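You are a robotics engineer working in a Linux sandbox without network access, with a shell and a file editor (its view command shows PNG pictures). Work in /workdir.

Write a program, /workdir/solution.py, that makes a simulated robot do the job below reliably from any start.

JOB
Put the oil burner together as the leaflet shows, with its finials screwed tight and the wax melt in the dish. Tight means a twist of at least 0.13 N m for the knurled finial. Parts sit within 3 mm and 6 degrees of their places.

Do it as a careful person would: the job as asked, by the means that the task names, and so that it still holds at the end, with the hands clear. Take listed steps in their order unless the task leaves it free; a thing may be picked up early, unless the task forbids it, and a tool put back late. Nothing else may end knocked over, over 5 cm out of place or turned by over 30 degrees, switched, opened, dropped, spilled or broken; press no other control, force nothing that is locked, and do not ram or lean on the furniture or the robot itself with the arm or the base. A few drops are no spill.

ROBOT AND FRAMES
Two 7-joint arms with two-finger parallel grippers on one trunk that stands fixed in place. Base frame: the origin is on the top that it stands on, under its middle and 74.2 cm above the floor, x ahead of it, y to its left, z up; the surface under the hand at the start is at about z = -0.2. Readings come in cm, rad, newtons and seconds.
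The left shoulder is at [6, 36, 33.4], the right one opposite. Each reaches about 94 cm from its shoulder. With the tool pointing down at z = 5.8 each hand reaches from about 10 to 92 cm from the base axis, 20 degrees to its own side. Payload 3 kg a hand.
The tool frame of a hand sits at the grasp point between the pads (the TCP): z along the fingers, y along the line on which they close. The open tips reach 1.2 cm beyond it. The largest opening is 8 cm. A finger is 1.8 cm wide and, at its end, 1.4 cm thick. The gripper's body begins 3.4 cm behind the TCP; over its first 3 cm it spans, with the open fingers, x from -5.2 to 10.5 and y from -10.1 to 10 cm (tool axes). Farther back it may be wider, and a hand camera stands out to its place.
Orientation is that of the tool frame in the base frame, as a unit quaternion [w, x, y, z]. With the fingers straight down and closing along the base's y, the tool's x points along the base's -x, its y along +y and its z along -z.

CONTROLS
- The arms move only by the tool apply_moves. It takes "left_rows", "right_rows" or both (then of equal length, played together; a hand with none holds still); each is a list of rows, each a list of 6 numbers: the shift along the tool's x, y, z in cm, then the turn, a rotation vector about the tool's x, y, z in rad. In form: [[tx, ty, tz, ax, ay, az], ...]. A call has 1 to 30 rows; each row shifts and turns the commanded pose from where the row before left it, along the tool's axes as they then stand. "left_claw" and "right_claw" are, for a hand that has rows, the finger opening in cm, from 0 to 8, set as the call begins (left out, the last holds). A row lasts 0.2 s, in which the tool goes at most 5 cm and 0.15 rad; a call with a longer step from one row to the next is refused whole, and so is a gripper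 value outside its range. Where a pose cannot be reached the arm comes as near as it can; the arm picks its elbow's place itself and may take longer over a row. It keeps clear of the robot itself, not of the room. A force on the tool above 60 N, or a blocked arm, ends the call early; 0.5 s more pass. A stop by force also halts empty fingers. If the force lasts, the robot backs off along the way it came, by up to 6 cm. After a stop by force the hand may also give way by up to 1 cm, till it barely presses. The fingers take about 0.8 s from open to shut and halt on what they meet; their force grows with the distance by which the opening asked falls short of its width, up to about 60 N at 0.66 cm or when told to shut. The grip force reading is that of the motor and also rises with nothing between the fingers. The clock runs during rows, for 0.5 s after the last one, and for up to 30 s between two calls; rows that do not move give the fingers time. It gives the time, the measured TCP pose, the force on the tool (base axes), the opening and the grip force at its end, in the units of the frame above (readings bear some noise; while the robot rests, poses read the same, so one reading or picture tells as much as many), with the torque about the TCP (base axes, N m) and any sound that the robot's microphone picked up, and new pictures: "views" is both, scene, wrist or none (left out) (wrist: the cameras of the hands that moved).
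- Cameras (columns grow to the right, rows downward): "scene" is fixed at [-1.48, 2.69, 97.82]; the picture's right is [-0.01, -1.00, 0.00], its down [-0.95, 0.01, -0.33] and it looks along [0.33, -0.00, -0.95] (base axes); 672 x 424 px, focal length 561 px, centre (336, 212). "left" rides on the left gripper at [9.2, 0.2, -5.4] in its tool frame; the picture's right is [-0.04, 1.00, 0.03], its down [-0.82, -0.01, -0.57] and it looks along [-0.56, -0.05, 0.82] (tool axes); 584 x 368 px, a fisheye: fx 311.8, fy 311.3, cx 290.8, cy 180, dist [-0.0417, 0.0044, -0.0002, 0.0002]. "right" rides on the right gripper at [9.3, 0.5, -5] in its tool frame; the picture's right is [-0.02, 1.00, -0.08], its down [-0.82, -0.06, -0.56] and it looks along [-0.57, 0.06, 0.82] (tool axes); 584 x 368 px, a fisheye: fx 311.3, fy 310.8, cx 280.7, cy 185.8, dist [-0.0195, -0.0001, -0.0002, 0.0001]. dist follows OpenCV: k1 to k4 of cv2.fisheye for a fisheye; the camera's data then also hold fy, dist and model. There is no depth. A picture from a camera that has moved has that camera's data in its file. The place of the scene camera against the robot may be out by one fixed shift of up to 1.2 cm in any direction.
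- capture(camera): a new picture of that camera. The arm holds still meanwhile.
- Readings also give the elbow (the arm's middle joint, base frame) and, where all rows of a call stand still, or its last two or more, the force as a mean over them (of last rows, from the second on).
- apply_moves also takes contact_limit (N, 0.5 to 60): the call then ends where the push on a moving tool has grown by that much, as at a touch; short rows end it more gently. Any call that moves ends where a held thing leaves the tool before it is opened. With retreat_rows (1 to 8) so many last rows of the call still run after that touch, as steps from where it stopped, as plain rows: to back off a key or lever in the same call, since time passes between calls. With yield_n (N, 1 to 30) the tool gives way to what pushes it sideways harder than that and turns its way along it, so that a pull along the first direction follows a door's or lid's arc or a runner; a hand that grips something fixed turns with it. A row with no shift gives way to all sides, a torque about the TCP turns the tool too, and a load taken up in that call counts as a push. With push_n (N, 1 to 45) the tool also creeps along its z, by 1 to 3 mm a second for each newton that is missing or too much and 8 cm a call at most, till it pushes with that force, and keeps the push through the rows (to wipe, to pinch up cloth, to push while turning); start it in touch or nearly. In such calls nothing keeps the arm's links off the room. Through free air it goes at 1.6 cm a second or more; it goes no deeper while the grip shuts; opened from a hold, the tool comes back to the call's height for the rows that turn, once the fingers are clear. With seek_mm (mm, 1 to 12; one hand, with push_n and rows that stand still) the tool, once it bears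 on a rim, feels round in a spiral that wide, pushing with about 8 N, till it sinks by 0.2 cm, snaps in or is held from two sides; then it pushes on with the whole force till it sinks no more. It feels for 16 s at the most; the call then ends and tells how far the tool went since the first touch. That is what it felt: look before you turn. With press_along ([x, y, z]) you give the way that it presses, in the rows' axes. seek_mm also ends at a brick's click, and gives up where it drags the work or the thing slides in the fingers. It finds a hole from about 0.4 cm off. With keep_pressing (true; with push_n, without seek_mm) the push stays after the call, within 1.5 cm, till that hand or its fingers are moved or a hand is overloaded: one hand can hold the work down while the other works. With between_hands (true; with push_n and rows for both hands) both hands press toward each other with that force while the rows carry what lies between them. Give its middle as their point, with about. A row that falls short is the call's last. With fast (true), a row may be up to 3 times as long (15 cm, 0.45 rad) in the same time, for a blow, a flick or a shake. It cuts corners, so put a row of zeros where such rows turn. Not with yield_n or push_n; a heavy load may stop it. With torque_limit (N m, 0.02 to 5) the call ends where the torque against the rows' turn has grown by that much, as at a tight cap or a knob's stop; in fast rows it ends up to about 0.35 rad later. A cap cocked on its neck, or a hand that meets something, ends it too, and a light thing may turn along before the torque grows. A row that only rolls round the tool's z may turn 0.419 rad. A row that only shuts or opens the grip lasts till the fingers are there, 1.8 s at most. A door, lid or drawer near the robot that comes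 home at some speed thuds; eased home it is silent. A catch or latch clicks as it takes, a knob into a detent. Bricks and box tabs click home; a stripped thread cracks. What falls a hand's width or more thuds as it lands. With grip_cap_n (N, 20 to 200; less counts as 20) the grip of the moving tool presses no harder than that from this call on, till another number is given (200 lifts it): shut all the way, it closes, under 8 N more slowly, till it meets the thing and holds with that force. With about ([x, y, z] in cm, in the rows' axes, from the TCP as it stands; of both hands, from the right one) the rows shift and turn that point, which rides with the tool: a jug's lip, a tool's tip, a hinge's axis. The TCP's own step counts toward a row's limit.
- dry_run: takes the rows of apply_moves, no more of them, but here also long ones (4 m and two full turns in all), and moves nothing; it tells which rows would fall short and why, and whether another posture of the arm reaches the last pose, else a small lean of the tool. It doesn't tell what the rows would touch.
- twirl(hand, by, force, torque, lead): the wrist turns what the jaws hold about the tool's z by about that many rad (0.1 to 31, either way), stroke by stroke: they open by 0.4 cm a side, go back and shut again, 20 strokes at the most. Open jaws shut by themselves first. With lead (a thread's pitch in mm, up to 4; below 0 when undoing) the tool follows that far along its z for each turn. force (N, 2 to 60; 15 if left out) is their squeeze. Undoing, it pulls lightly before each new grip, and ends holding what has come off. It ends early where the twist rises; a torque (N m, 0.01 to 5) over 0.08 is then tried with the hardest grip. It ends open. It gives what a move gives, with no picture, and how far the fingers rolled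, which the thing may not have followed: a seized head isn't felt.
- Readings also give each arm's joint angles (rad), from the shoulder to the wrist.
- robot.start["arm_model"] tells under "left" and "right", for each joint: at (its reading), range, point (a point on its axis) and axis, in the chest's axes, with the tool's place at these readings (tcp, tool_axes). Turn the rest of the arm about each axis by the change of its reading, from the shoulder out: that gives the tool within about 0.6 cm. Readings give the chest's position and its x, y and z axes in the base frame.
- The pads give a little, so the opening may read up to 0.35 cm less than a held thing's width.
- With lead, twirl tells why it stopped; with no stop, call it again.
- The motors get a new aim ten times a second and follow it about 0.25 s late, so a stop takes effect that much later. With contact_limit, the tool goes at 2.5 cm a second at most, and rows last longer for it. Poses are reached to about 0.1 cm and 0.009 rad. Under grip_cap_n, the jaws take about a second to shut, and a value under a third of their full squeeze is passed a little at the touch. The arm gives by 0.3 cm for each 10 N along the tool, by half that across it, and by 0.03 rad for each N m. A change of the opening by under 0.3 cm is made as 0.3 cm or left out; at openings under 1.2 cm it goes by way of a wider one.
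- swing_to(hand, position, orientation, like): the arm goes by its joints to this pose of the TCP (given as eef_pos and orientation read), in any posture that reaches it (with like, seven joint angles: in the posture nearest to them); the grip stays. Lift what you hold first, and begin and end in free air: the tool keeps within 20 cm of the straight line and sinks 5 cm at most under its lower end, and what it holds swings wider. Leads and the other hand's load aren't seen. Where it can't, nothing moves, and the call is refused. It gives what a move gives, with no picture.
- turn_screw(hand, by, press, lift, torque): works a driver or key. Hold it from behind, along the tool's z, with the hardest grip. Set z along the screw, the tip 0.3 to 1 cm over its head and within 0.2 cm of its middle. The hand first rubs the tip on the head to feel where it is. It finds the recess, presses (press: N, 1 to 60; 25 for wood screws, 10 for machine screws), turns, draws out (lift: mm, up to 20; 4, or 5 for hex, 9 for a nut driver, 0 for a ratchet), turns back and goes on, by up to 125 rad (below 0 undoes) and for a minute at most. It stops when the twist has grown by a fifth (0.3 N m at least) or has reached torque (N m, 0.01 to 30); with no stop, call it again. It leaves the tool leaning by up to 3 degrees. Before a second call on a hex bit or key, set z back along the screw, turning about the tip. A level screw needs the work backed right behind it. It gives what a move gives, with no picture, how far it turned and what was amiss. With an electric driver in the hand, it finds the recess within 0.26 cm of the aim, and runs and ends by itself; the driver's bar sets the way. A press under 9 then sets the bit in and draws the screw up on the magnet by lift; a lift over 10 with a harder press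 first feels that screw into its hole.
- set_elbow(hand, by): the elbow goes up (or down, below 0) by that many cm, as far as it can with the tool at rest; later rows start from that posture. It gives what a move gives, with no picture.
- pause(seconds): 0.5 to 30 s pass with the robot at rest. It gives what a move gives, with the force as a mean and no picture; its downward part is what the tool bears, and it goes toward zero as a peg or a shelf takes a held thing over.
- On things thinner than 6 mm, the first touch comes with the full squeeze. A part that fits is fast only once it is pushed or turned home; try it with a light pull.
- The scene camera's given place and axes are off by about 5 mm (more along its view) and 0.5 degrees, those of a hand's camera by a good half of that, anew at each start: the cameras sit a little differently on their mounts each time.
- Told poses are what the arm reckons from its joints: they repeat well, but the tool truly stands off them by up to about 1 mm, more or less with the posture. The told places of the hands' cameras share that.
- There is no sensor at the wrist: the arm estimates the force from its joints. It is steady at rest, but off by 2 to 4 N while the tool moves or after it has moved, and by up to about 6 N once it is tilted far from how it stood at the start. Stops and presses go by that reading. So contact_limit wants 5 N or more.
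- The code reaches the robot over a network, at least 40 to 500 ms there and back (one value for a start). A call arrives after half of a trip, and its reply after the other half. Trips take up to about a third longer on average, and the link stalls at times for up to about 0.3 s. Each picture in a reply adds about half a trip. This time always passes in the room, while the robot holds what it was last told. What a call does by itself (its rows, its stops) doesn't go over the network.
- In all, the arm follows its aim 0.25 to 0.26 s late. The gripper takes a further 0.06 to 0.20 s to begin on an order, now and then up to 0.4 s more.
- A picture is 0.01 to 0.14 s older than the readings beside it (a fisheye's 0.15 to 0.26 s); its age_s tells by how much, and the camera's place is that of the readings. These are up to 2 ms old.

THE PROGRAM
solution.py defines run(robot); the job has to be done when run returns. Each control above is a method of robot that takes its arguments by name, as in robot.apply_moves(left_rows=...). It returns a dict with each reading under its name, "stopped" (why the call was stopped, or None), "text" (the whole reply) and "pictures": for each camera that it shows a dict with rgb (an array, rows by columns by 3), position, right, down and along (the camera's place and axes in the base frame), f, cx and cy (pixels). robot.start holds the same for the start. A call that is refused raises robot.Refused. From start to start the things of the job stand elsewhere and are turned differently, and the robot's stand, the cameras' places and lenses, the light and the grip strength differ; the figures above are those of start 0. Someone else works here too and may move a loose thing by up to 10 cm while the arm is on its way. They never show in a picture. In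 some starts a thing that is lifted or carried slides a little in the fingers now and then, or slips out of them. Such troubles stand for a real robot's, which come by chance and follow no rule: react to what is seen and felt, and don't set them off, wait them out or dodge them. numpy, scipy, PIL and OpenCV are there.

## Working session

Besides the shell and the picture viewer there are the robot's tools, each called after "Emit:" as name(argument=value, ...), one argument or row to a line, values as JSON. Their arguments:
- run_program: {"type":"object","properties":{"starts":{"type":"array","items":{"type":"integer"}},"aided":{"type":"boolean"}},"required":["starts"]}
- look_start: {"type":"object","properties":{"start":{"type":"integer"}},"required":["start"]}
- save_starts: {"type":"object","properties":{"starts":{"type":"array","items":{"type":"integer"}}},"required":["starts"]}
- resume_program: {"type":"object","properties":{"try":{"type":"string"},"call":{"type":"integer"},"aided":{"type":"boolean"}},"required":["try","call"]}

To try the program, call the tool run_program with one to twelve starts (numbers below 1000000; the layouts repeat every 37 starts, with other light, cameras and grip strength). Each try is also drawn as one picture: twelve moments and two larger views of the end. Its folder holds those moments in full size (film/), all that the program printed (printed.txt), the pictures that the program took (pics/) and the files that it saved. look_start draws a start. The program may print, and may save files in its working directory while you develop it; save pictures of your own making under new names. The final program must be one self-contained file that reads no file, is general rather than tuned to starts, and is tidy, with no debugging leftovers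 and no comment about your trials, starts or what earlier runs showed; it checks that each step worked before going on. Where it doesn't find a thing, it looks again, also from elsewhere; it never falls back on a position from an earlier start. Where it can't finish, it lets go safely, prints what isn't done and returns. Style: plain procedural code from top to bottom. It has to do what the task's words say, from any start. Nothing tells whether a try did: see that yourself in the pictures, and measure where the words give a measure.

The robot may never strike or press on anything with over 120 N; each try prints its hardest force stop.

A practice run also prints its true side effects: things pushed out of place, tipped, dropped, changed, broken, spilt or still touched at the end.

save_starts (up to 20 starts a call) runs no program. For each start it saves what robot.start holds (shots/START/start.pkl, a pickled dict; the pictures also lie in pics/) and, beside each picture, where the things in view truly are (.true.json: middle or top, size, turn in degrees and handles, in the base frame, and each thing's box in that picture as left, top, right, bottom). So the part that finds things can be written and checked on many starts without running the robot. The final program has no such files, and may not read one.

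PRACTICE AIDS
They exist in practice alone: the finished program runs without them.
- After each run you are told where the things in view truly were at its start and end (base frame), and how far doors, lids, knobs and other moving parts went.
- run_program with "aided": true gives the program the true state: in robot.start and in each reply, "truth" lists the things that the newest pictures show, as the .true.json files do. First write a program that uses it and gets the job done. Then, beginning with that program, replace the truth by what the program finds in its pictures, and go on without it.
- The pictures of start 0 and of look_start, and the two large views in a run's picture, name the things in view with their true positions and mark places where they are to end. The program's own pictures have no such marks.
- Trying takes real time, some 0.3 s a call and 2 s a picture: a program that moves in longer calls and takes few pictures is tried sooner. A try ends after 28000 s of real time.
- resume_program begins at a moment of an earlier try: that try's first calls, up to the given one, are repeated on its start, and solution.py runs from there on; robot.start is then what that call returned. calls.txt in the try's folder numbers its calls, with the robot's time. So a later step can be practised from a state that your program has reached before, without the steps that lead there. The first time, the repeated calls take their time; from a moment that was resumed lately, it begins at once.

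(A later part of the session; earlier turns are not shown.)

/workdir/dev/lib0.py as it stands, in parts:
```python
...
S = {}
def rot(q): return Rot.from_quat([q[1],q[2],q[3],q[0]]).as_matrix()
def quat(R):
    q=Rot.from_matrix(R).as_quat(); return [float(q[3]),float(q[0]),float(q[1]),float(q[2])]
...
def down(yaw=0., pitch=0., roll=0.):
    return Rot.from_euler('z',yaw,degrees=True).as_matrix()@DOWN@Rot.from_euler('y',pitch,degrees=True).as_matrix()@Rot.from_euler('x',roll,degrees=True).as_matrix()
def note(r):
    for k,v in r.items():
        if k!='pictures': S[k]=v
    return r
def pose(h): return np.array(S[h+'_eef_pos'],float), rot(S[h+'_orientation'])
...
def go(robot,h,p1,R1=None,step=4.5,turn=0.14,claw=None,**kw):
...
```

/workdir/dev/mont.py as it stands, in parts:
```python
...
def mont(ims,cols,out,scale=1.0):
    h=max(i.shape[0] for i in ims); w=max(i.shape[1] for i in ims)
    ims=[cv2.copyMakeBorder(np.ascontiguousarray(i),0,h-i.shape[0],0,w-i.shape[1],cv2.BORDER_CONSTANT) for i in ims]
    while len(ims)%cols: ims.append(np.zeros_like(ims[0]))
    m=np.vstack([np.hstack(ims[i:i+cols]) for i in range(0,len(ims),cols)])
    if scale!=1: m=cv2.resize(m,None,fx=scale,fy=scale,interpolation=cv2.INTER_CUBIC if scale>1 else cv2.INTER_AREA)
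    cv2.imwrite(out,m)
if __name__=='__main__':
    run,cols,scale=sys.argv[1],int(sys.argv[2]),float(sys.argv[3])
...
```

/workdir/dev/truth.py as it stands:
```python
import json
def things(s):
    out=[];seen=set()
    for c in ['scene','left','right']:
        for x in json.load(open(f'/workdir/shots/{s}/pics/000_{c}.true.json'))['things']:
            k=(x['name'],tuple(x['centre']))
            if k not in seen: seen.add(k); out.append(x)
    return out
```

View /workdir/v/a.png

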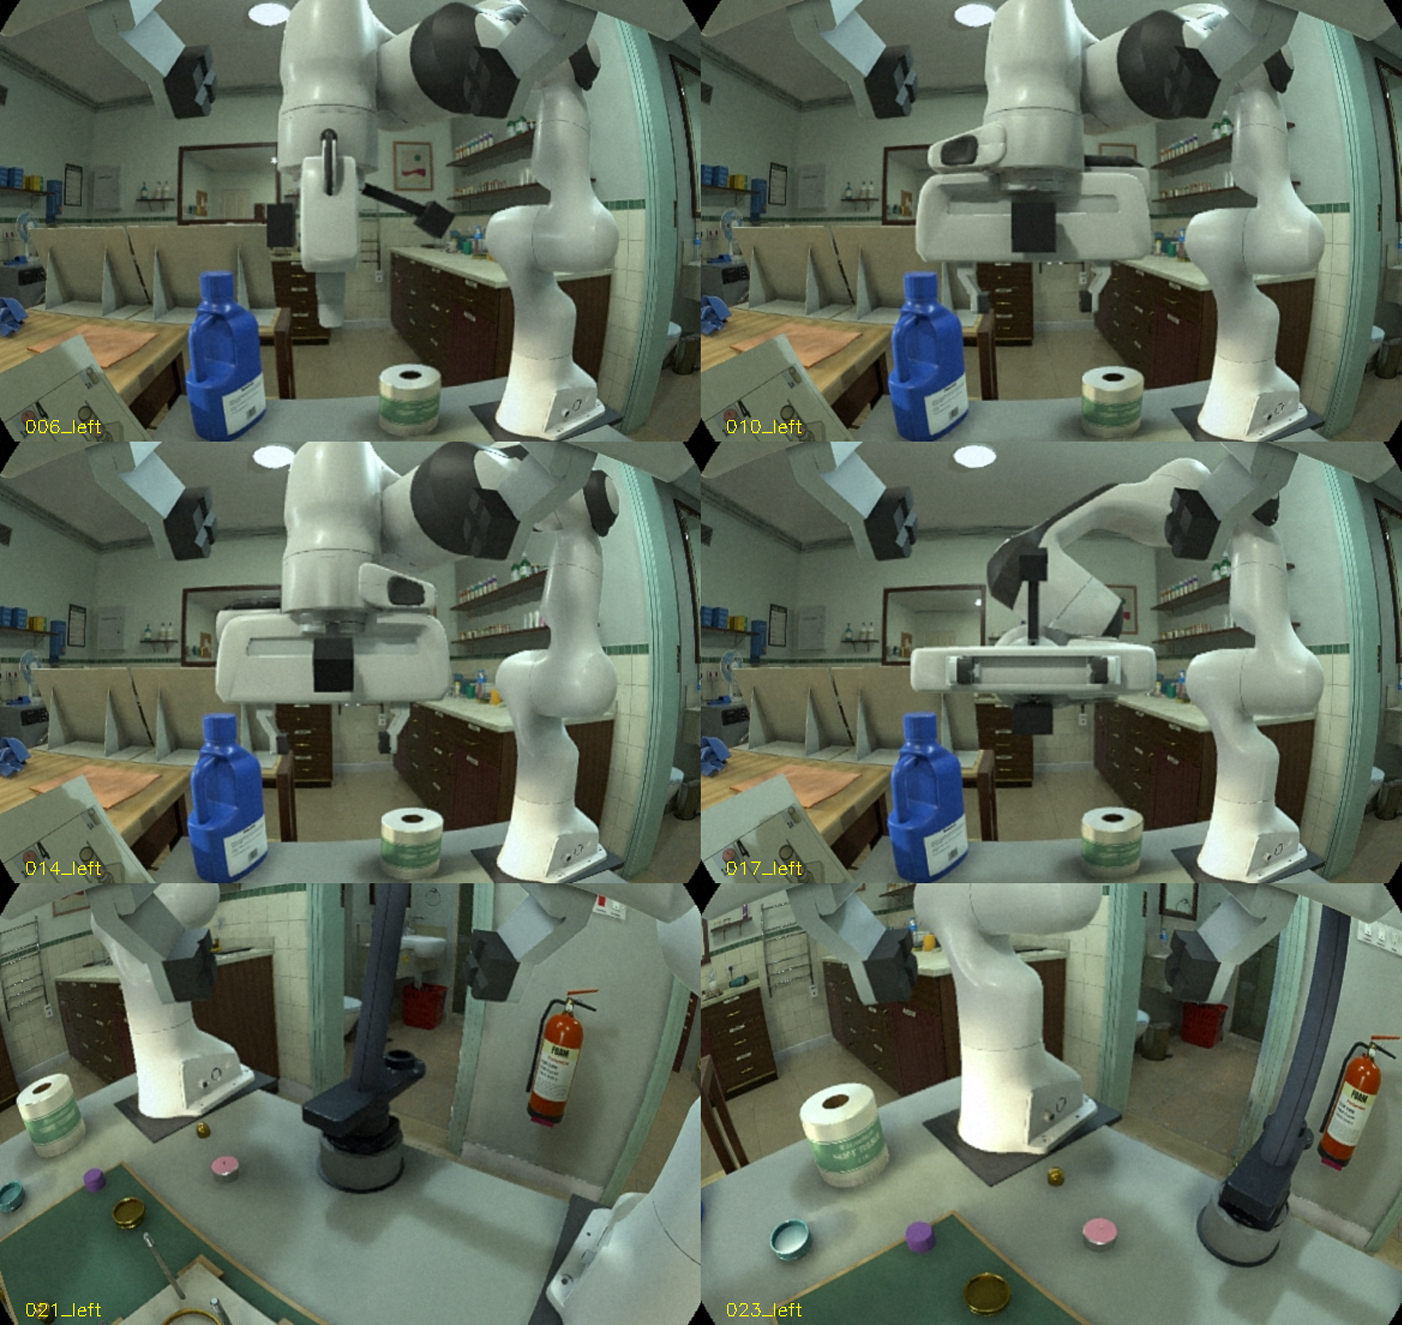

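```bash
cd /workdir
cat > dev/kin0.py <<'E'
ARM={}
def unit(v): return v/np.linalg.norm(v,axis=-1,keepdims=True)
def spin(axis,angle): return Rot.from_rotvec(np.multiply.outer(angle,axis)).as_matrix()
def load_arms(st):
    c=np.array(st['chest position'])
    for h,m in st['arm_model'].items():
        ARM[h]=dict(at=np.array(m['at']),rng=np.array(m['range']),pt=np.array(m['point'])+c,ax=unit(np.array(m['axis'])),tcp=np.array(m['tcp'])+c,R=Rot.from_matrix(np.array(m['tool_axes']).T).as_matrix())
def fk(h,q):
    a=ARM[h]; q=np.atleast_2d(q); R=np.tile(np.eye(3),(len(q),1,1)); t=np.zeros((len(q),3)); pts=[];axs=[]
    for j in range(7):
        p=R@a['pt'][j]+t; pts.append(p); axs.append(R@a['ax'][j])
        R=R@spin(a['ax'][j],q[:,j]-a['at'][j]); t=p-R@a['pt'][j]
    return R@a['tcp']+t,R@a['R'],np.stack(pts,1),np.stack(axs,1)
def angle_about(w,u,v):
    return np.arctan2(np.cross(u,v)@w,(u*v).sum(-1)-(u@w)*(v@w))
def two_turns(w1,w2,u,v,sign):
    c=w1@w2; n=np.cross(w1,w2)
    a=(v@w1-c*(u@w2))/(1-c*c); b=(u@w2-c*(v@w1))/(1-c*c)
    g=((u*u).sum(-1)-a*a-b*b-2*a*b*c)/(n@n)
    z=np.outer(a,w1)+np.outer(b,w2)+np.outer(sign*np.sqrt(np.abs(g)),n)
    return angle_about(w1,z,v),angle_about(w2,u,z),g>=0
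def ik(h,p,R,n=90):
    a=ARM[h]; ax=a['ax']; S_,E,W=a['pt'][0],a['pt'][3],a['pt'][5]
    d7=np.repeat(np.linspace(*a['rng'][6],n),4)-a['at'][6]
    s1=np.tile([1,1,-1,-1],n); s2=np.tile([1,-1,1,-1],n)
    Rt=R@a['R'].T; R6=Rt@spin(ax[6],-d7)
    w=p+Rt@(a['pt'][6]-a['tcp'])+R6@(W-a['pt'][6])
    l1,l2=np.linalg.norm(S_-E),np.linalg.norm(W-E)
    c=(l1*l1+l2*l2-((w-S_)**2).sum(1))/(2*l1*l2); ok=np.abs(c)<1
    b0=angle_about(ax[3],W-E,S_-E)%(2*np.pi)
    d4=b0-np.arccos(np.clip(c,-1,1)); R4=spin(ax[3],d4)
    d5,d6,k=two_turns(ax[4],ax[5],np.einsum('nji,nj->ni',R6,S_-w),R4.transpose(0,2,1)@(S_-E)+E-W,s1); ok&=k
    R3=R6@(R4@spin(ax[4],d5)@spin(ax[5],d6)).transpose(0,2,1)
    d1,d2,k=two_turns(ax[0],ax[1],np.tile(ax[2],(4*n,1)),R3@ax[2],s2); ok&=k
    d3=angle_about(ax[2],ax[3],(spin(ax[0],d1)@spin(ax[1],d2)).transpose(0,2,1)@R3@ax[3])
    mid=a['rng'].mean(1)
    q=(np.stack([d1,d2,d3,d4,d5,d6,d7],1)+a['at']-mid+np.pi)%(2*np.pi)-np.pi+mid
    return q[ok&(q>a['rng'][:,0]).all(1)&(q<a['rng'][:,1]).all(1)]
def margin(h,q): return np.minimum(q-ARM[h]['rng'][:,0],ARM[h]['rng'][:,1]-q).min(-1)
def swing(robot,h,p,R):
    p=np.array(p,float); q=ik(h,p,R); q0=np.array(S[h+'_joint angles'])
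    if not len(q): print('no ik',p); return None
    q=q[np.argmin(np.linalg.norm((q-q0)*[1,1,1,1,.5,.5,.3],axis=1)+0.5*np.abs(q[:,2])+0.2/(margin(h,q)+.02))]
    try: r=note(robot.swing_to(hand=h,position=p.tolist(),orientation=quat(R),like=q.tolist()))
    except robot.Refused as e: print('refused',p,e); return None
    print('swing',(pose(h)[0]-p).round(2),(np.array(S[h+'_joint angles'])-q).round(2),q.round(2),S['clock'],r['stopped'])
    return r
E
cat dev/lib0.py dev/kin0.py > dev/k.py; cd dev; python3 - <<'E'
from k import *
st=pickle.load(open('../shots/0/start.pkl','rb')); load_arms(st)
for h,p,y in (('right',[30,5,3],0),('right',[16.7,-46.4,1],45),('right',[16.7,-46.4,1],135),('right',[16.7,-46.4,1],-45),('right',[9,-21.7,1],-100),('left',[20,35,7],180),('left',[20,35,7],0),('left',[20,35,7],90)):
    t=time.time(); q=ik(h,np.array(p,float),down(y)); t=time.time()-t
    if len(q):
        P,R,_,_=fk(h,q); i=np.argmax(margin(h,q)); print(h,p,y,len(q),np.abs(P-p).max().round(3),np.abs(R-down(y)).max().round(4),q[i].round(2),margin(h,q[i]).round(2),round(t,4))
    else: print(h,p,y,'none')
for s in range(0,40,3):
    d=pickle.load(open(f'../shots/{s}/start.pkl','rb'))
    o=[]
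    for h in ('left','right'):
        c=d['pictures'][h]; R=rot(d[h+'_orientation']); o+= [(R.T@(c['position']-d[h+'_eef_pos'])).round(1),(R.T@c['along']).round(2),c['f'],c['rgb'].shape[:2]]
    print(s,np.round(d['left_eef_pos']),np.round(d['right_eef_pos']),d['arm_model']['left']['point'][0],d['pictures']['scene']['position'].round(),*o[4:])
E
cd ..; cat > dev/e3.py <<'E'
LOG=[]
def snap(robot,h,tag):
    r=robot.capture(camera=h); c=dict(r['pictures'][h]); c.update(tag=tag,hand=h,p=pose(h)[0],R=pose(h)[1],gap=S[h+'_finger_gap'],q=S[h+'_joint angles']); LOG.append(c); return r
def view(robot,h,target,dist,yaw,pitch,tag):
    R=down(yaw,pitch)
    p=np.array(target,float)-R@(np.array([9.25,0.3,-5.2])+np.array([-0.5,0,0.866])*dist)
    if swing(robot,h,p,R): note(robot.pause(seconds=0.5)); snap(robot,h,tag)
def run(robot):
    r=note(robot.start); load_arms(r)
    h='right'
    swing(robot,'left',[35,45,35],down(0))
    swing(robot,h,[35,0,30],down(0))
    for yaw in (-90,-45,0,45,90,135,180):
        view(robot,h,[29.2,5,6],17,yaw,0,'base')
    for yaw in (90,45,0):
        view(robot,h,[29.2,5,6],25,yaw,-20,'base')
        view(robot,h,[29.2,5,6],20,yaw,25,'base')
    go(robot,h,[32,5,14],down(0))
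    for g in (8,6,4,2,0,8):
        r=note(robot.apply_moves(right_rows=[[0]*6]*3,right_claw=g)); print(S['right_finger_gap'],S['right_finger_force'],S['right_eef_pos'],S['clock']); snap(robot,h,'finger')
    for d in (0.02,0.02,0.02,0.02,0.05,0.05,0.05,-0.05,-0.05,-0.05,0.1,0.1,-0.2,0,0):
        r=note(robot.apply_moves(right_rows=[[d,d,0,0,0,0]])); print(d,S['right_eef_pos'],S['right_orientation'],S['right_wrist_force'])
    go(robot,h,[32,-5,18],down(0))
    for n,t,ys in (('cup',[25.7,-12.8,1.5],(60,150)),('light',[12.2,-11.7,0.6],(150,190)),('melt',[27,-22.8,1.5],(150,190)),('dish',[40.9,-31.4,.8],(30,0)),('finial',[40.8,-7.5,1.7],(0,60)),('tilted',[47.2,-14.4,1.2],(60,0))):
        for y in ys:
            go(robot,h,pose(h)[0]+[0,0,8])
            view(robot,h,t,15,y,0,n)
    pickle.dump(LOG,open('log.pkl','wb'))
E
cat dev/k.py dev/e3.py > solution.py
```

```text
right [30, 5, 3] 0 45 0.006 0.0 [-0.97 -0.84  2.15  2.33  1.26  0.71  0.21] 0.7 0.0013
right [16.7, -46.4, 1] 45 37 0.006 0.0 [-1.16  0.33  0.13  2.91 -2.74  0.1   0.92] 0.12 0.0009
right [16.7, -46.4, 1] 135 43 0.005 0.0 [-1.18  0.33  0.14  2.91 -2.72  0.11 -0.69] 0.12 0.0008
right [16.7, -46.4, 1] -45 34 0.005 0.0 [-0.36  0.33 -0.14  2.91  2.72  0.11 -2.43] 0.12 0.0008
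right [9, -21.7, 1] -100 44 0.006 0.0 [ 1.78  0.33 -0.14  2.92  2.73  0.11  0.66] 0.12 0.0008
left [20, 35, 7] 180 32 0.005 0.0 [ 2.41 -0.05 -2.14  2.99  2.8  -0.13  0.6 ] 0.05 0.0007
left [20, 35, 7] 0 20 0.005 0.0 [-2.28 -0.05  2.16  2.99 -2.81 -0.13 -3.58] 0.05 0.0008
left [20, 35, 7] 90 32 0.005 0.0 [-2.24 -0.05  2.12  2.99 -2.79 -0.13 -2.04] 0.05 0.0007
0 [45. 27. 35.] [58. -8. 29.] [6.0, 36.0, 0.0] [-1.  3. 98.] [ 9.4  0.6 -4.9] [-0.57  0.05  0.82] 311.3 (368, 584)
3 [50. 39. 34.] [65. -3. 35.] [6.0, 36.0, 0.0] [  3.  -2. 105.] [ 8.4 -0.6 -4.8] [-0.6   0.02  0.8 ] 290.5 (368, 584)
6 [49. 46. 31.] [52. -1. 27.] [6.0, 36.0, 0.0] [ -1.   3. 105.] [ 9.2  0.2 -5. ] [-0.52 -0.05  0.85] 291.7 (368, 584)
9 [50. 24. 26.] [ 62. -19.  28.] [6.0, 36.0, 0.0] [-1. 11. 98.] [ 9.2 -0.3 -4.7] [-0.56  0.03  0.83] 292.8 (368, 584)
12 [58. 28. 28.] [ 50. -18.  29.] [6.0, 36.0, 0.0] [ -4.   1. 105.] [ 9.   0.5 -5. ] [-0.57  0.04  0.82] 325.7 (368, 584)
15 [57.  8. 26.] [ 58. -33.  32.] [6.0, 36.0, 0.0] [  9.   2. 100.] [ 8.6 -0.2 -4.7] [-0.53 -0.04  0.85] 279.4 (368, 584)
18 [57. 30. 28.] [ 56. -21.  33.] [6.0, 36.0, 0.0] [  1.   8. 100.] [ 9.6  0.4 -5.2] [-0.49  0.03  0.87] 292.5 (368, 584)
21 [60. 14. 32.] [ 56. -35.  34.] [6.0, 36.0, 0.0] [19. 74. 34.] [ 9.3  0.4 -5. ] [-0.5  -0.    0.86] 313.5 (368, 584)
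24 [64. 21. 25.] [ 64. -25.  34.] [6.0, 36.0, 0.0] [  7. -80.  62.] [ 9.   0.4 -5. ] [-0.5   0.06  0.86] 291.1 (368, 584)
27 [53. 30. 25.] [ 66. -10.  30.] [6.0, 36.0, 0.0] [  5.  -9. 105.] [ 8.7  0.5 -4.9] [-0.52 -0.04  0.86] 300.5 (368, 584)
30 [55. 29. 30.] [ 53. -15.  24.] [6.0, 36.0, 0.0] [  4. -13. 106.] [ 8.7  0.3 -4.8] [-0.54  0.06  0.84] 299.5 (368, 584)
33 [59.  5. 25.] [ 50. -34.  35.] [6.0, 36.0, 0.0] [-0.  4. 98.] [ 9.2 -0.1 -5.2] [-0.6  -0.06  0.8 ] 300.6 (368, 584)
36 [62. 20. 31.] [ 53. -18.  25.] [6.0, 36.0, 0.0] [  7.  -3. 106.] [ 9.2  0.  -5. ] [-0.5   0.02  0.86] 292.3 (368, 584)
39 [51. 23. 26.] [ 68. -18.  24.] [6.0, 36.0, 0.0] [-2. -6. 98.] [ 8.6  0.5 -5.1] [-0.49 -0.04  0.87] 319.0 (368, 584)
```

Emit:
run_program(
  starts=[0],
  aided=true,
)

```text
start 0: the program ran to its end; ended at 138 s after 118 calls; force stops 0; side effects: none; picture: runs/005_start0/film.png
truly, at the start (base frame, cm): candle cup middle [25.7, -12.8, 1.5], turned -102.0 degrees; pink tea light middle [12.2, -11.7, 0.6], turned 45.0 degrees; glass wind shield middle [40.2, 13.8, 3.3], turned 165.0 degrees; brass dish ring middle [36.6, 24.3, 1.8], turned 89.0 degrees; wooden column middle [24.7, 17.7, 4.2], turned -57.0 degrees; wooden column middle [24.5, 23.3, 4.2], turned 152.0 degrees; wooden column middle [25.5, 26.8, 4.2], turned -128.0 degrees; ceramic dish middle [40.9, -31.4, 0.8], turned -69.0 degrees; lavender wax melt middle [27.0, -22.8, 1.5], turned -121.0 degrees; knurled finial middle [47.2, -14.4, 1.2], turned -7.0 degrees; knurled finial middle [40.8, -7.5, 1.7], turned -60.0 degrees; knurled finial middle [9.0, -21.7, 0.8], turned 62.0 degrees; oil burner leaflet middle [60.3, 9.4, 13.0], turned -88.0 degrees; clothes peg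 middle [86.8, -24.9, 11.3], turned 140.0 degrees; clothes peg jaw middle [87.5, -24.3, 11.3], turned to -0.0 degrees (shut 0.0, open 21.0); laundry detergent middle [61.0, -42.7, 14.1], turned 69.0 degrees
truly, at the end (base frame, cm): candle cup middle [25.7, -12.8, 1.5], turned -102.0 degrees; pink tea light middle [12.2, -11.7, 0.6], turned 45.0 degrees; glass wind shield middle [40.2, 13.8, 3.3], turned 165.0 degrees; brass dish ring middle [36.6, 24.3, 1.8], turned 89.0 degrees; wooden column middle [24.7, 17.7, 4.2], turned -57.0 degrees; wooden column middle [24.5, 23.3, 4.2], turned 152.0 degrees; wooden column middle [25.5, 26.8, 4.2], turned -128.0 degrees; ceramic dish middle [40.9, -31.4, 0.8], turned -69.0 degrees; lavender wax melt middle [27.0, -22.8, 1.5], turned -121.0 degrees; knurled finial middle [47.2, -14.4, 1.2], turned -7.0 degrees; knurled finial middle [40.8, -7.5, 1.7], turned -60.0 degrees; knurled finial middle [9.0, -21.7, 0.8], turned 62.0 degrees; oil burner leaflet middle [60.3, 9.4, 13.0], turned -88.0 degrees; green work board middle [32.6, 5.2, 0.9], turned -87.0 degrees; marble burner base middle [29.2, 5.0, 5.7], turned -87.0 degrees; laundry detergent middle [61.0, -42.7, 14.1], turned 69.0 degrees
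truly, parts that move: clothes peg jaw turns from 0 (shut) to 21 (open) degrees: -0 at the start, -0 to -0 on the way, -0 at the end
01, 5.0, 14.04] [0.0, 0.002, 1.0, 0.004] [1.1, 0.4, -0.2]
0.02 [32.01, 5.0, 14.04] [0.0, 0.002, 1.0, 0.004] [1.1, 0.4, -0.2]
0.02 [31.9, 5.0, 14.04] [0.0, 0.002, 1.0, 0.004] [0.7, 0.1, -0.1]
0.02 [31.89, 5.07, 14.01] [0.0, 0.002, 1.0, 0.004] [0.2, -0.8, -0.7]
0.05 [31.91, 5.06, 14.03] [0.0, 0.002, 1.0, 0.004] [0.3, -0.8, -0.6]
0.05 [31.82, 5.16, 14.06] [0.0, 0.002, 1.0, 0.004] [0.2, 0.1, -0.2]
0.05 [31.83, 5.16, 14.06] [0.0, 0.002, 1.0, 0.004] [0.3, 0.0, -0.2]
-0.05 [31.83, 5.16, 14.06] [0.0, 0.002, 1.0, 0.004] [0.2, 0.0, -0.2]
-0.05 [31.83, 5.16, 14.06] [0.0, 0.002, 1.0, 0.004] [0.3, 0.0, -0.2]
-0.05 [31.95, 5.06, 14.05] [0.0, 0.002, 1.0, 0.004] [0.1, 0.3, 0.3]
0.1 [31.84, 5.18, 14.04] [0.0, 0.002, 1.0, 0.004] [0.3, -0.1, 0.6]
0.1 [31.73, 5.27, 14.05] [0.0, 0.002, 1.0, 0.004] [-0.2, -0.1, 1.1]
-0.2 [31.94, 5.07, 14.02] [0.0, 0.002, 1.0, 0.004] [-0.1, 0.9, 0.1]
0 [31.93, 5.08, 14.02] [0.0, 0.002, 1.0, 0.004] [-0.1, 0.9, 0.0]
0 [31.93, 5.08, 14.01] [0.0, 0.002, 1.0, 0.004] [-0.1, 0.9, 0.1]
swing [-0.02 -0.01  0.04] [ 0.04 -0.   -0.05 -0.    0.01  0.   -0.  ] [ 0.9  -0.06 -0.03  2.96 -0.01  0.23 -0.17] 83.5 None
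swing [-0.    0.01 -0.02] [ 0.01  0.   -0.01  0.    0.02 -0.   -0.02] [ 1.42  0.3  -0.61  2.49 -2.73 -0.44  0.98] 90.2 None
swing [ 0.06  0.03 -0.01] [ 0.05  0.01 -0.06  0.    0.04 -0.01 -0.04] [ 1.99  0.25 -0.75  2.65 -2.64 -0.35  1.31] 94.3 None
swing [ 0.05 -0.01  0.01] [ 0.   -0.   -0.01  0.    0.   -0.   -0.01] [ 2.2   0.26 -1.    2.71 -2.47 -0.36  0.4 ] 99.3 None
swing [ 0.04 -0.06 -0.03] [ 0.03  0.01 -0.05  0.01  0.04 -0.   -0.05] [ 1.5   0.22 -1.04  2.71 -2.58 -0.37  0.47] 104.7 None
swing [-0.    0.01 -0.03] [ 0.   -0.    0.01 -0.   -0.01  0.01  0.02] [ 1.6   0.23 -1.2   2.76 -2.5  -0.37 -0.37] 110.0 None
swing [-0.03  0.   -0.05] [-0.   -0.01  0.   -0.   -0.01  0.    0.01] [ 1.83 -0.37 -1.9   2.74 -0.93  0.44  0.28] 116.0 None
swing [ 0.   -0.02 -0.02] [ 0.01  0.03 -0.01  0.    0.02 -0.03 -0.01] [ 1.64 -0.74 -1.78  2.7  -1.29  0.76  0.98] 120.1 None
swing [ 0.02  0.05 -0.03] [-0.03 -0.    0.02 -0.   -0.02 -0.    0.02] [ 1.13  0.25 -0.44  2.52  0.26  0.41  0.47] 124.9 None
swing [-0.   -0.02 -0.07] [-0.05 -0.    0.05  0.   -0.02 -0.    0.01] [ 1.05  0.25 -0.33  2.5   0.2   0.41 -0.5 ] 129.4 None
swing [-0.01 -0.01  0.  ] [-0.04 -0.    0.03  0.   -0.02 -0.    0.01] [ 0.8   0.29 -0.28  2.45  0.19  0.42 -0.69] 132.9 None
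swing [-0.02  0.   -0.05] [ 0.03  0.   -0.03 -0.    0.02  0.   -0.01] [ 0.73  0.28 -0.25  2.46  0.17  0.41  0.34] 137.2 None
```

```bash
cd /workdir; sed -n 14,24p runs/005_start0/printed.txt | cut -c1-150; ls runs/005_start0; cat > dev/cam0.py <<'E'
def axes(c): return np.array([c['right'],c['down'],c['along']],float)
def project(c,P):
    v=(np.asarray(P,float)-c['position'])@axes(c).T
    r=np.maximum(np.hypot(v[...,0],v[...,1]),1e-9); t=np.arctan2(r,v[...,2])
    if 'dist' in c:
        k=c['dist']; t2=t*t; d=t*(1+t2*(k[0]+t2*(k[1]+t2*(k[2]+t2*k[3]))))
    else: d=np.tan(np.minimum(t,1.5))
    return np.stack([c['cx']+c['f']*d*v[...,0]/r,c['cy']+c.get('fy',c['f'])*d*v[...,1]/r],-1)
def virtual(c,target,half,n=300):
    z=unit(np.array(target,float)-c['position']); x=unit(np.cross(z,[0,0,1.])); y=np.cross(z,x)
    g=np.linspace(-half,half,n); P=np.array(target)+g[None,:,None]*x+g[:,None,None]*y
    uv=project(c,P).astype(np.float32)
    return cv2.remap(c['rgb'],uv[...,0],uv[...,1],cv2.INTER_CUBIC)
E
cat dev/lib0.py dev/kin0.py dev/cam0.py > dev/k.py; cd dev; python3 - <<'E'
from k import *
from mont import mont
L=pickle.load(open('../runs/005_start0/log.pkl','rb'))
T=dict(cup=[25.7,-12.8,1.5],light=[12.2,-11.7,0.6],melt=[27,-22.8,1.5],dish=[40.9,-31.4,.8],finial=[40.8,-7.5,1.7],tilted=[47.2,-14.4,1.2])
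ims=[virtual(c,T[c['tag']],3.5 if c['tag'] not in('finial','tilted') else 2.2,250)[:,:,::-1] for c in L if c['tag'] in T]
mont(ims,6,'../v/a.png')
mont([L[i]['rgb'][::-1,::-1,::-1] for i in (1,4,7,8,13,17)],3,'../v/b.png')
E
```

```text
swing [ 0.04  0.   -0.01] [ 0.03  0.   -0.03  0.   -0.01  0.    0.01] [ 1.21 -0.15  0.08  2.64 -0.57  0.63  1.76] 51.1 None
swing [ 0.02  0.04 -0.06] [-0.04  0.    0.04 -0.   -0.01  0.    0.01] [ 1.02  0.22 -0.16  2.2   0.42  1.06  0.6 ] 54.7 None
8.01 0.1 [32.03, 5.02, 14.07] 58.5
6.01 0.1 [32.03, 5.02, 14.07] 60.2
4.0 0.2 [32.03, 5.02, 14.06] 61.7
2.0 0.1 [32.03, 5.01, 14.06] 63.5
0.0 45.9 [32.03, 5.01, 14.06] 65.0
8.01 0.0 [32.01, 5.0, 14.04] 67.1
0.02 [32.01, 5.0, 14.04] [0.0, 0.002, 1.0, 0.004] [1.1, 0.4, -0.2]
0.02 [32.01, 5.0, 14.04] [0.0, 0.002, 1.0, 0.004] [1.1, 0.4, -0.2]
0.02 [31.9, 5.0, 14.04] [0.0, 0.002, 1.0, 0.004] [0.7, 0.1, -0.1]
calls.txt
film
film.png
log.pkl
pics
printed.txt
solution.py
```

View /workdir/v/a.png

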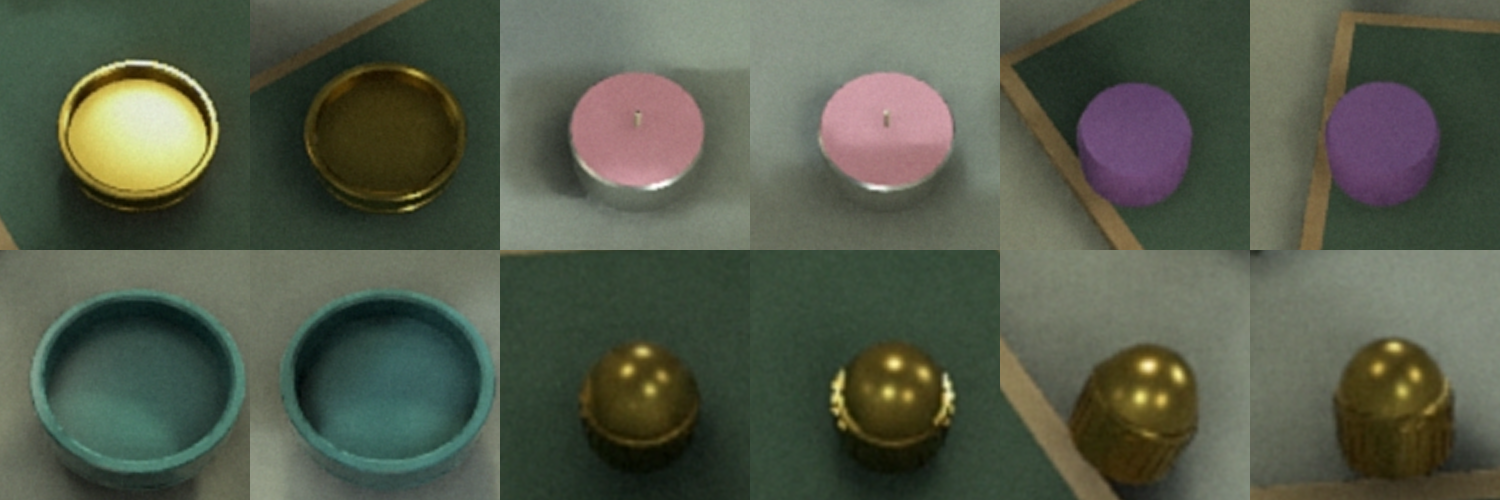

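View /workdir/v/b.png

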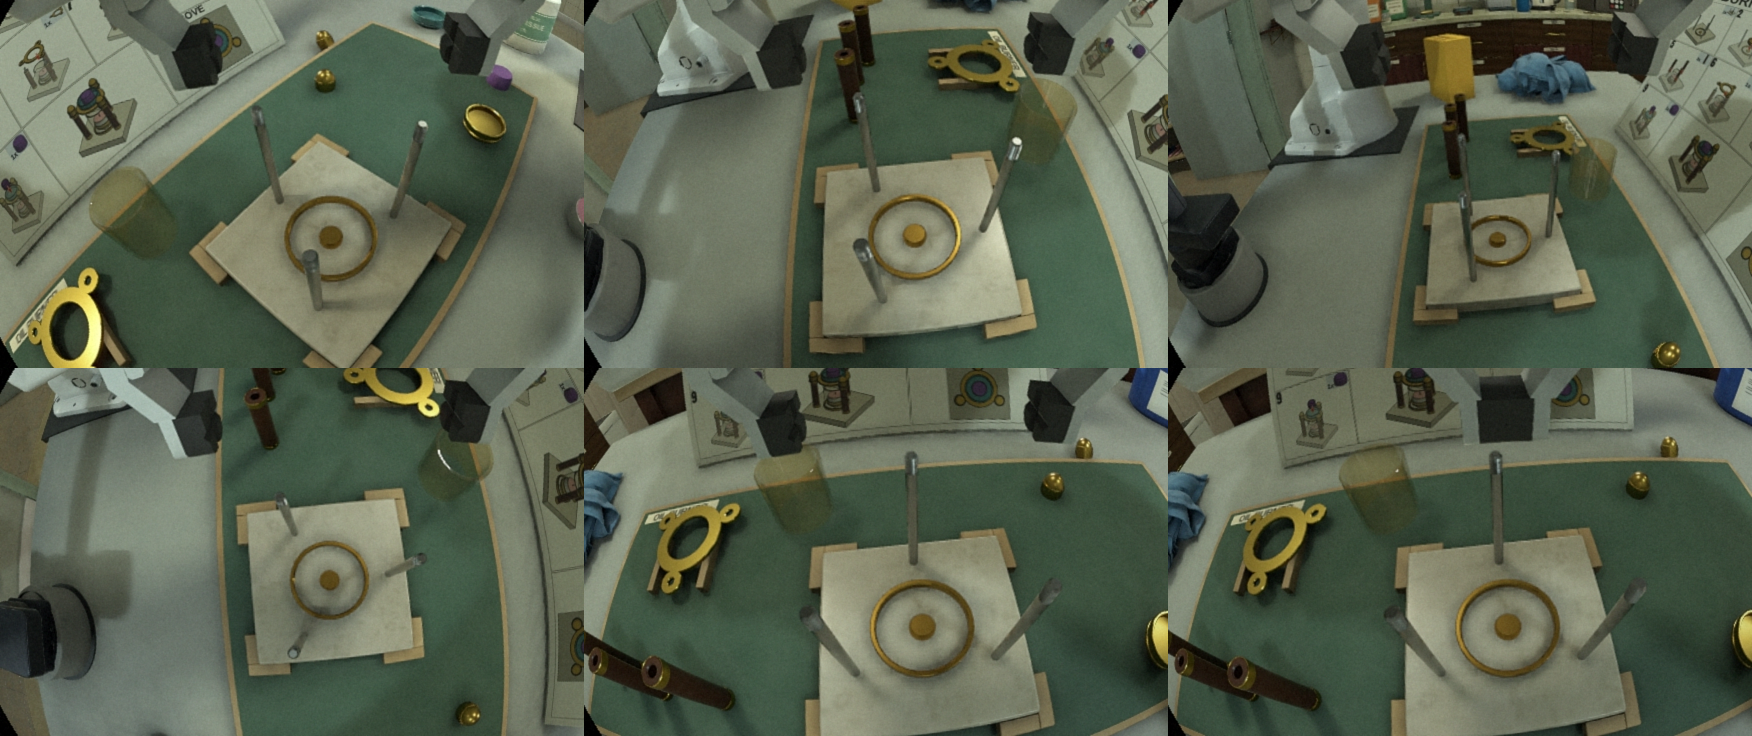

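```bash
cd /workdir/dev; cat > fit0.py <<'E'
from k import *
from scipy.optimize import least_squares
from scipy.ndimage import gaussian_filter1d
from mont import mont
Z=np.array([0,0,1.])
def corrected(c,e):
    d=dict(c); R=c['R']; Q=Rot.from_rotvec(R@e[3:6]).as_matrix()
    d['position']=c['position']+R@e[:3]
    for k in ('right','down','along'): d[k]=Q@c[k]
    if len(e)>6: d['f']=c['f']*(1+e[6]); d['fy']=c['fy']*(1+e[7]); d['cx']=c['cx']+e[8]; d['cy']=c['cy']+e[9]
    return d
def base_contour(x,g,eye):
    o=x[:3]; Rz=Rot.from_rotvec([x[4],x[5],0]).as_matrix()@spin(Z,x[3]); e=Rz.T@(eye-o); P=[];N=[];I=[]
    w,Rg,rg,hg,rb,hb,Rr,rr,hr=g
    def add(p,n,i): P.append(p);N.append(np.broadcast_to(n,p.shape));I.append(np.full(len(p),i))
    for k in range(4):
        n=spin(Z,k*np.pi/2)[:,0]; t=np.cross(Z,n)
        add(n*w+np.outer(np.linspace(-3.2,3.2,12),t),t,0)
    a=np.linspace(0,2*np.pi,40,endpoint=False); u=np.c_[np.cos(a),np.sin(a),0*a]; t=np.cross(Z,u)
    c=u*Rg+Z*hg; n=unit(np.cross(t,c-e))
    add(c+n*rg,t,1); add(c-n*rg,t,1)
    far=(u@e<0)[::3]
    add(u[::3]*rb+np.outer(far,Z)*hb,t[::3],2)
    for k in range(3):
        c=spin(Z,k*2*np.pi/3)[:,0]*Rr; n=unit(np.cross(Z,c-e)); l=c+np.outer(np.linspace(0.5,hr-0.3,16),Z)
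        add(l+n*rr,Z,3); add(l-n*rr,Z,3)
        f=np.cross(n,Z); u2=np.array([f*np.cos(b)+n*np.sin(b) for b in (-.6,0,.6)])
        add(c+Z*hr+u2*rr,np.cross(Z,u2),4)
    return np.vstack(P)@Rz.T+o,np.vstack(N)@Rz.T,np.concatenate(I)
def edges(c,P,T,reach):
    uv=project(c,P); t=unit(project(c,P+0.01*T)-uv); n=np.c_[-t[:,1],t[:,0]]
    s=np.arange(-reach-1,reach+1.01,0.25)
    G=(uv[:,None,None]+s[None,:,None,None]*n[:,None,None]+np.array([-1.5,-.5,.5,1.5])[None,None,:,None]*t[:,None,None]).astype(np.float32)
    im=np.sqrt(c['rgb'].astype(np.float32))
    v=cv2.remap(im,G[...,0].reshape(len(P),-1),G[...,1].reshape(len(P),-1),cv2.INTER_CUBIC).reshape(len(P),len(s),4,3).mean(2)
    g=np.linalg.norm(gaussian_filter1d(v,2,axis=1,order=1),axis=2)*4
    pk=(g[:,1:-1]>=g[:,:-2])&(g[:,1:-1]>g[:,2:])
    i=np.argmax(pk*np.sqrt(g[:,1:-1])*np.exp(-.5*(s[1:-1]/reach*1.3)**2),1)+1; k=np.arange(len(P))
    a,b,d=g[k,i-1],g[k,i],g[k,i+1]; off=s[i]+.25*np.clip(.5*(a-d)/(a-2*b+d-1e-9),-1,1)
    H,W=im.shape[:2]; w=np.clip(b/0.6,0,1)*(uv>4).all(1)*(uv[:,0]<W-5)*(uv[:,1]<H-5)
    return uv+off[:,None]*n,n,w
def fit(V,x,free,reaches):
    x=x.copy()
    for reach in reaches:
        obs=[]
        for c in V:
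            d=corrected(c,x[15:]); P,T,I=base_contour(x[:6],x[6:15],d['position']); obs.append(edges(d,P,T,reach))
        def res(y):
            z=x.copy(); z[free]=y; o=[]
            for c,(uv,n,w) in zip(V,obs):
                d=corrected(c,z[15:]); o.append(w*((project(d,base_contour(z[:6],z[6:15],d['position'])[0])-uv)*n).sum(1))
            return np.concatenate(o)
        r=least_squares(res,x[free],loss='cauchy',f_scale=max(.3,reach/6),x_scale='jac',max_nfev=6); x[free]=r.x
    R=r.fun.reshape(len(V),-1)
    return x,np.median(np.abs(R),1),[np.median(np.abs(R[:,I==i])).round(2) for i in range(5)]
if __name__=='__main__':
    np.set_printoptions(precision=3,suppress=True,linewidth=200)
    L=pickle.load(open('../runs/005_start0/log.pkl','rb')); V=L[:14]
    x=np.r_[29.2,5,1.8,np.radians(3),0,0, 5.95,2.75,.15,.15,.7,.4,4.7,.25,8.9, np.zeros(10)]
    x,a,b=fit(V,x,[0,1,2,3,15,16,17],[12,10,8]); print(x,a,b)
    x,a,b=fit(V,x,[0,1,2,3]+list(range(6,21)),[8,5,3,2,2]); print(x,a,b)
    x2,a,b=fit(V,x,list(range(25)),[2,2]); print(x2,a,b)
    np.save('x0.npy',x)
    ims=[]
    for c in [V[i] for i in (1,4,7,13)]:
        d=corrected(c,x[15:]); im=cv2.resize(c['rgb'],None,fx=2.5,fy=2.5,interpolation=cv2.INTER_CUBIC)
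        for p in project(d,base_contour(x[:6],x[6:15],d['position'])[0]): cv2.circle(im,tuple(np.round(p*2.5+.75).astype(int)),1,(255,0,0),-1)
        ims.append(im[30:730,270:1000][::-1,::-1,::-1])
    mont(ims[1:3],2,'../v/a.png')
    for c in V:
        y,a,b=fit([c],x,[0,1,2],[2]); print((y-x)[:3],a,c['q'])
E
time python3 fit0.py
```

```text
[29.225  4.99   2.133  0.051  0.     0.     5.95   2.75   0.15   0.15   0.7    0.4    4.7    0.25   8.9   -0.378  0.281 -0.155  0.     0.     0.     0.     0.     0.     0.   ] [1.399 0.802 1.28  2.001 1.048 1.33  1.033 1.071 0.72  1.426 0.775 1.263 0.765 0.991] [np.float64(0.97), np.float64(1.04), np.float64(0.52), np.float64(1.09), np.float64(4.39)]
[29.221  5.005  2.106  0.051  0.     0.     5.949  2.744  0.2    0.357  0.712  0.494  4.49   0.272  8.486 -0.533  0.172  0.16  -0.003 -0.002 -0.005  0.     0.     0.     0.   ] [0.294 0.413 0.264 0.305 0.29  0.276 0.275 0.32  0.25  0.391 0.233 0.287 0.271 0.24 ] [np.float64(0.21), np.float64(0.35), np.float64(0.23), np.float64(0.29), np.float64(0.42)]
[29.221  5.004  2.108  0.052 -0.001 -0.     5.951  2.746  0.2    0.347  0.715  0.475  4.488  0.272  8.487 -0.53   0.172  0.179 -0.004  0.024 -0.006  0.    -0.002 -0.057 -8.318] [0.328 0.385 0.261 0.267 0.291 0.268 0.265 0.306 0.245 0.389 0.228 0.282 0.269 0.238] [np.float64(0.21), np.float64(0.35), np.float64(0.22), np.float64(0.28), np.float64(0.43)]
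[ 0.018  0.001 -0.009] [0.225] [-0.379, 0.424, 1.377, 2.478, -0.681, 0.698, -3.176]
[-0.034  0.013  0.065] [0.279] [-0.688, -0.412, 1.782, 2.47, 0.656, 0.693, 1.363]
[-0.013  0.004  0.017] [0.194] [-0.7, -0.463, 1.787, 2.447, 0.717, 0.724, 0.536]
[-0.014  0.009  0.002] [0.273] [-0.728, -0.454, 1.819, 2.431, 0.7, 0.721, -0.234]
[-0.011  0.008 -0.009] [0.249] [-0.73, -0.445, 1.831, 2.428, 0.688, 0.717, -0.997]
[ 0.004  0.013 -0.013] [0.257] [-0.712, -0.431, 1.826, 2.438, 0.672, 0.707, -1.761]
[-0.009  0.015 -0.008] [0.231] [-0.682, -0.391, 1.806, 2.466, 0.63, 0.677, -2.517]
[ 0.006  0.002 -0.03 ] [0.29] [-0.115, -0.588, 1.11, 2.77, 1.244, 0.756, -1.573]
[-0.009 -0.01   0.005] [0.203] [0.613, 0.384, 0.574, 2.014, -0.379, 1.248, -0.173]
[ 0.017  0.001 -0.04 ] [0.336] [1.112, -0.34, -0.052, 2.929, -0.476, 0.246, 0.721]
[ 0.001 -0.002  0.   ] [0.227] [1.016, 0.346, -0.021, 1.99, 0.099, 1.236, 0.154]
[ 0.025 -0.014  0.021] [0.23] [1.243, -0.15, 0.052, 2.639, -0.572, 0.634, 1.759]
[ 0.006  0.013 -0.001] [0.248] [0.986, 0.223, -0.115, 2.196, 0.407, 1.058, 0.606]
[ 0.005 -0.01  -0.019] [0.234] [1.136, 0.152, -0.127, 2.449, 0.037, 0.545, 0.983]
real	0m8.916s
user	0m13.286s
sys	0m0.240s
```

View /workdir/v/a.png

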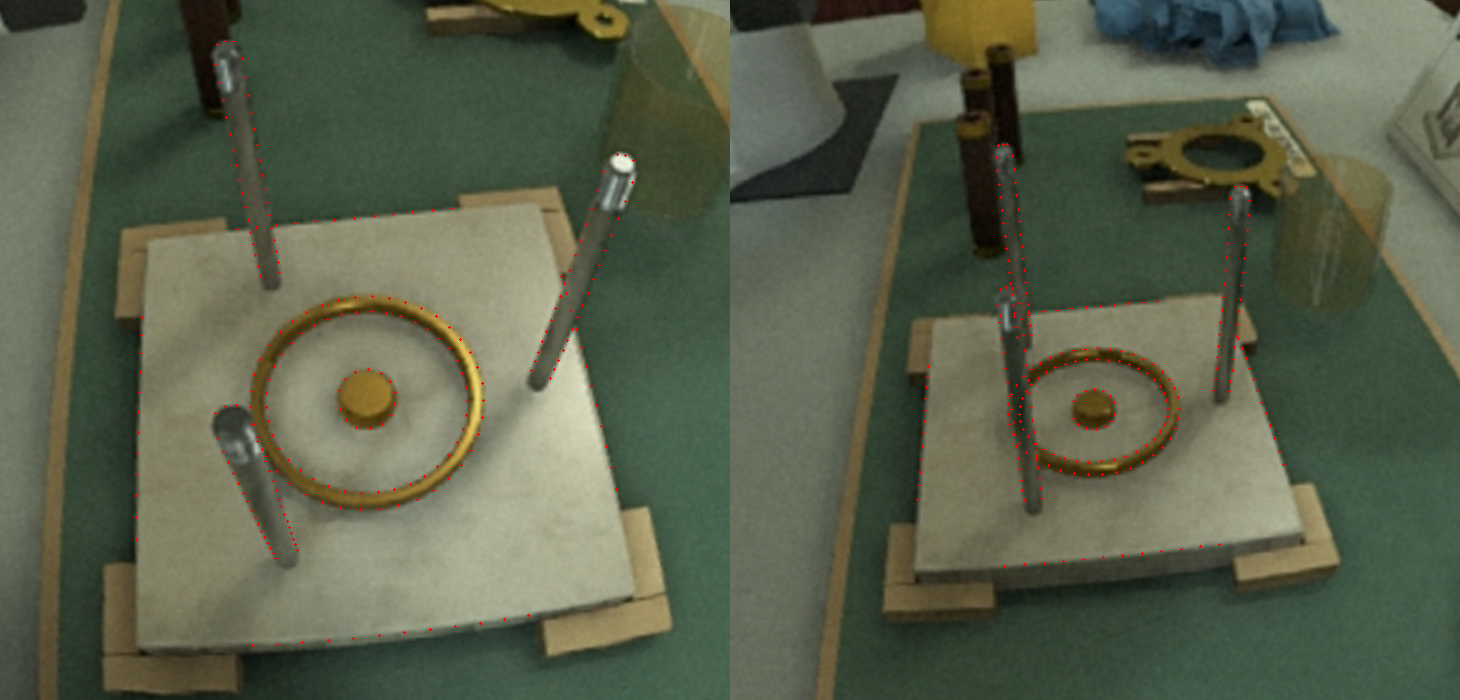

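```bash
cd /workdir
cat > dev/e4h.py <<'E'
Z=np.array([0,0,1.])
LOG=[]
TR={}
B=np.array([29.221,5.005,2.106]); BY=0.051
def snap(robot,h,tag):
    r=robot.capture(camera=h); c=dict(r['pictures'][h]); c.update(tag=tag,hand=h,p=pose(h)[0],R=pose(h)[1],gap=S[h+'_finger_gap'],q=S[h+'_joint angles'],truth=r.get('truth')); LOG.append(c); return r
def view(robot,h,target,dist,yaw,pitch,tag):
    R=down(yaw,pitch)
    p=np.array(target,float)-R@(np.array([9.25,0.3,-5.2])+np.array([-0.5,0,0.866])*dist)
    if swing(robot,h,p,R): note(robot.pause(seconds=0.5)); return snap(robot,h,tag)
def show(tag,h,r=None):
    extra=[l for l in r['text'].split('\n') if not l.startswith(('left_','right_','chest','clock','right joints','left joints'))] if r else ''
    print(tag,S['clock'],S[h+'_eef_pos'],'F',S[h+'_wrist_force'],'M',S[h+'_moment'],'g',S[h+'_finger_gap'],S[h+'_finger_force'],extra)
def tr(robot,*names):
    r=snap(robot,'left','obs')
    print('   T',[(t['name'].split()[-1],t['centre'],t['tilt'],t['yaw']) for t in r['truth'] if any(n in t['name'] for n in names)])
def claw(robot,h,g,**kw):
    return note(robot.apply_moves(**{h+'_rows':[[0]*6],h+'_claw':g},**kw))
def exact(robot,h,p,R,**kw):
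    r=go(robot,h,p,R,**kw)
    for i in range(4):
        if np.linalg.norm((pose(h)[0]-p)[:2])<0.035: break
        r=go(robot,h,p,R)
    return r
def pick(robot,h,p,R,g0,cap=25):
    p=np.array(p,float)
    go(robot,h,np.r_[pose(h)[0][:2],22]); swing(robot,h,np.r_[p[:2],20],R); exact(robot,h,p+3*Z,R,claw=g0); exact(robot,h,p,R,step=1)
    r=claw(robot,h,0,grip_cap_n=cap); show('grip',h,r)
    r=go(robot,h,np.r_[p[:2],20],step=3); show('lift',h,r)
E
cat > dev/e4.py <<'E'
def run(robot):
    r=note(robot.start); load_arms(r)
    h='right'
    view(robot,'left',B+5*Z,33,-100,-22,'obs')
    swing(robot,h,[35,-5,25],down(63))
    for pitch in (8,0):
        R=down(63,pitch); x=down(63)[:,0]
        o=B+x*(0.9 if pitch==0 else 0)
        exact(robot,h,o+10*Z+x*(0.6 if pitch else 0),R,claw=5); print(R[:,2]@x)
        r=go(robot,h,o+1.6*Z,R,step=.5,contact_limit=5); show('down',h,r); tr(robot,'base')
        for sg in (-1,1):
            r=go(robot,h,pose(h)[0]+sg*x*2,R,step=.1,contact_limit=5); show('side',h,r); print((pose(h)[0]-B)@x); tr(robot,'base')
            go(robot,h,np.r_[o[:2],pose(h)[0][2]],R,step=.5)
        go(robot,h,o+10*Z+x*(0.6 if pitch else 0),R,step=1)
    R=down(63,8)
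    for n,p,g,z in (('cup',[25.7,-12.8,2.3],6.5,3.3),('light',[12.2,-11.7,1.9],6,4.3),('shield',[40.2,13.8,5],7.5,6)):
        pick(robot,h,p,down(63 if n!='light' else 150,8) if n!='shield' else down(0,8),g); snap(robot,h,n+' held')
        swing(robot,h,B+18*Z,R); tr(robot,n)
        exact(robot,h,B+9*Z+x*.4,R); exact(robot,h,np.r_[B[:2],z+1.8],R,step=1)
        r=go(robot,h,np.r_[B[:2],z],R,step=.15,contact_limit=6); show('set',h,r); tr(robot,n,'base'); snap(robot,h,n+' set')
        r=claw(robot,h,S[h+'_finger_gap']+.8); show('open',h,r)
        go(robot,h,B+9*Z+x*.4,R,step=1); go(robot,h,B+16*Z,R); tr(robot,n,'base');  snap(robot,h,n+' done')
    pickle.dump(LOG,open('log.pkl','wb'))
E
cat dev/k.py dev/e4h.py dev/e4.py > solution.py
```

```text
(no output)
```

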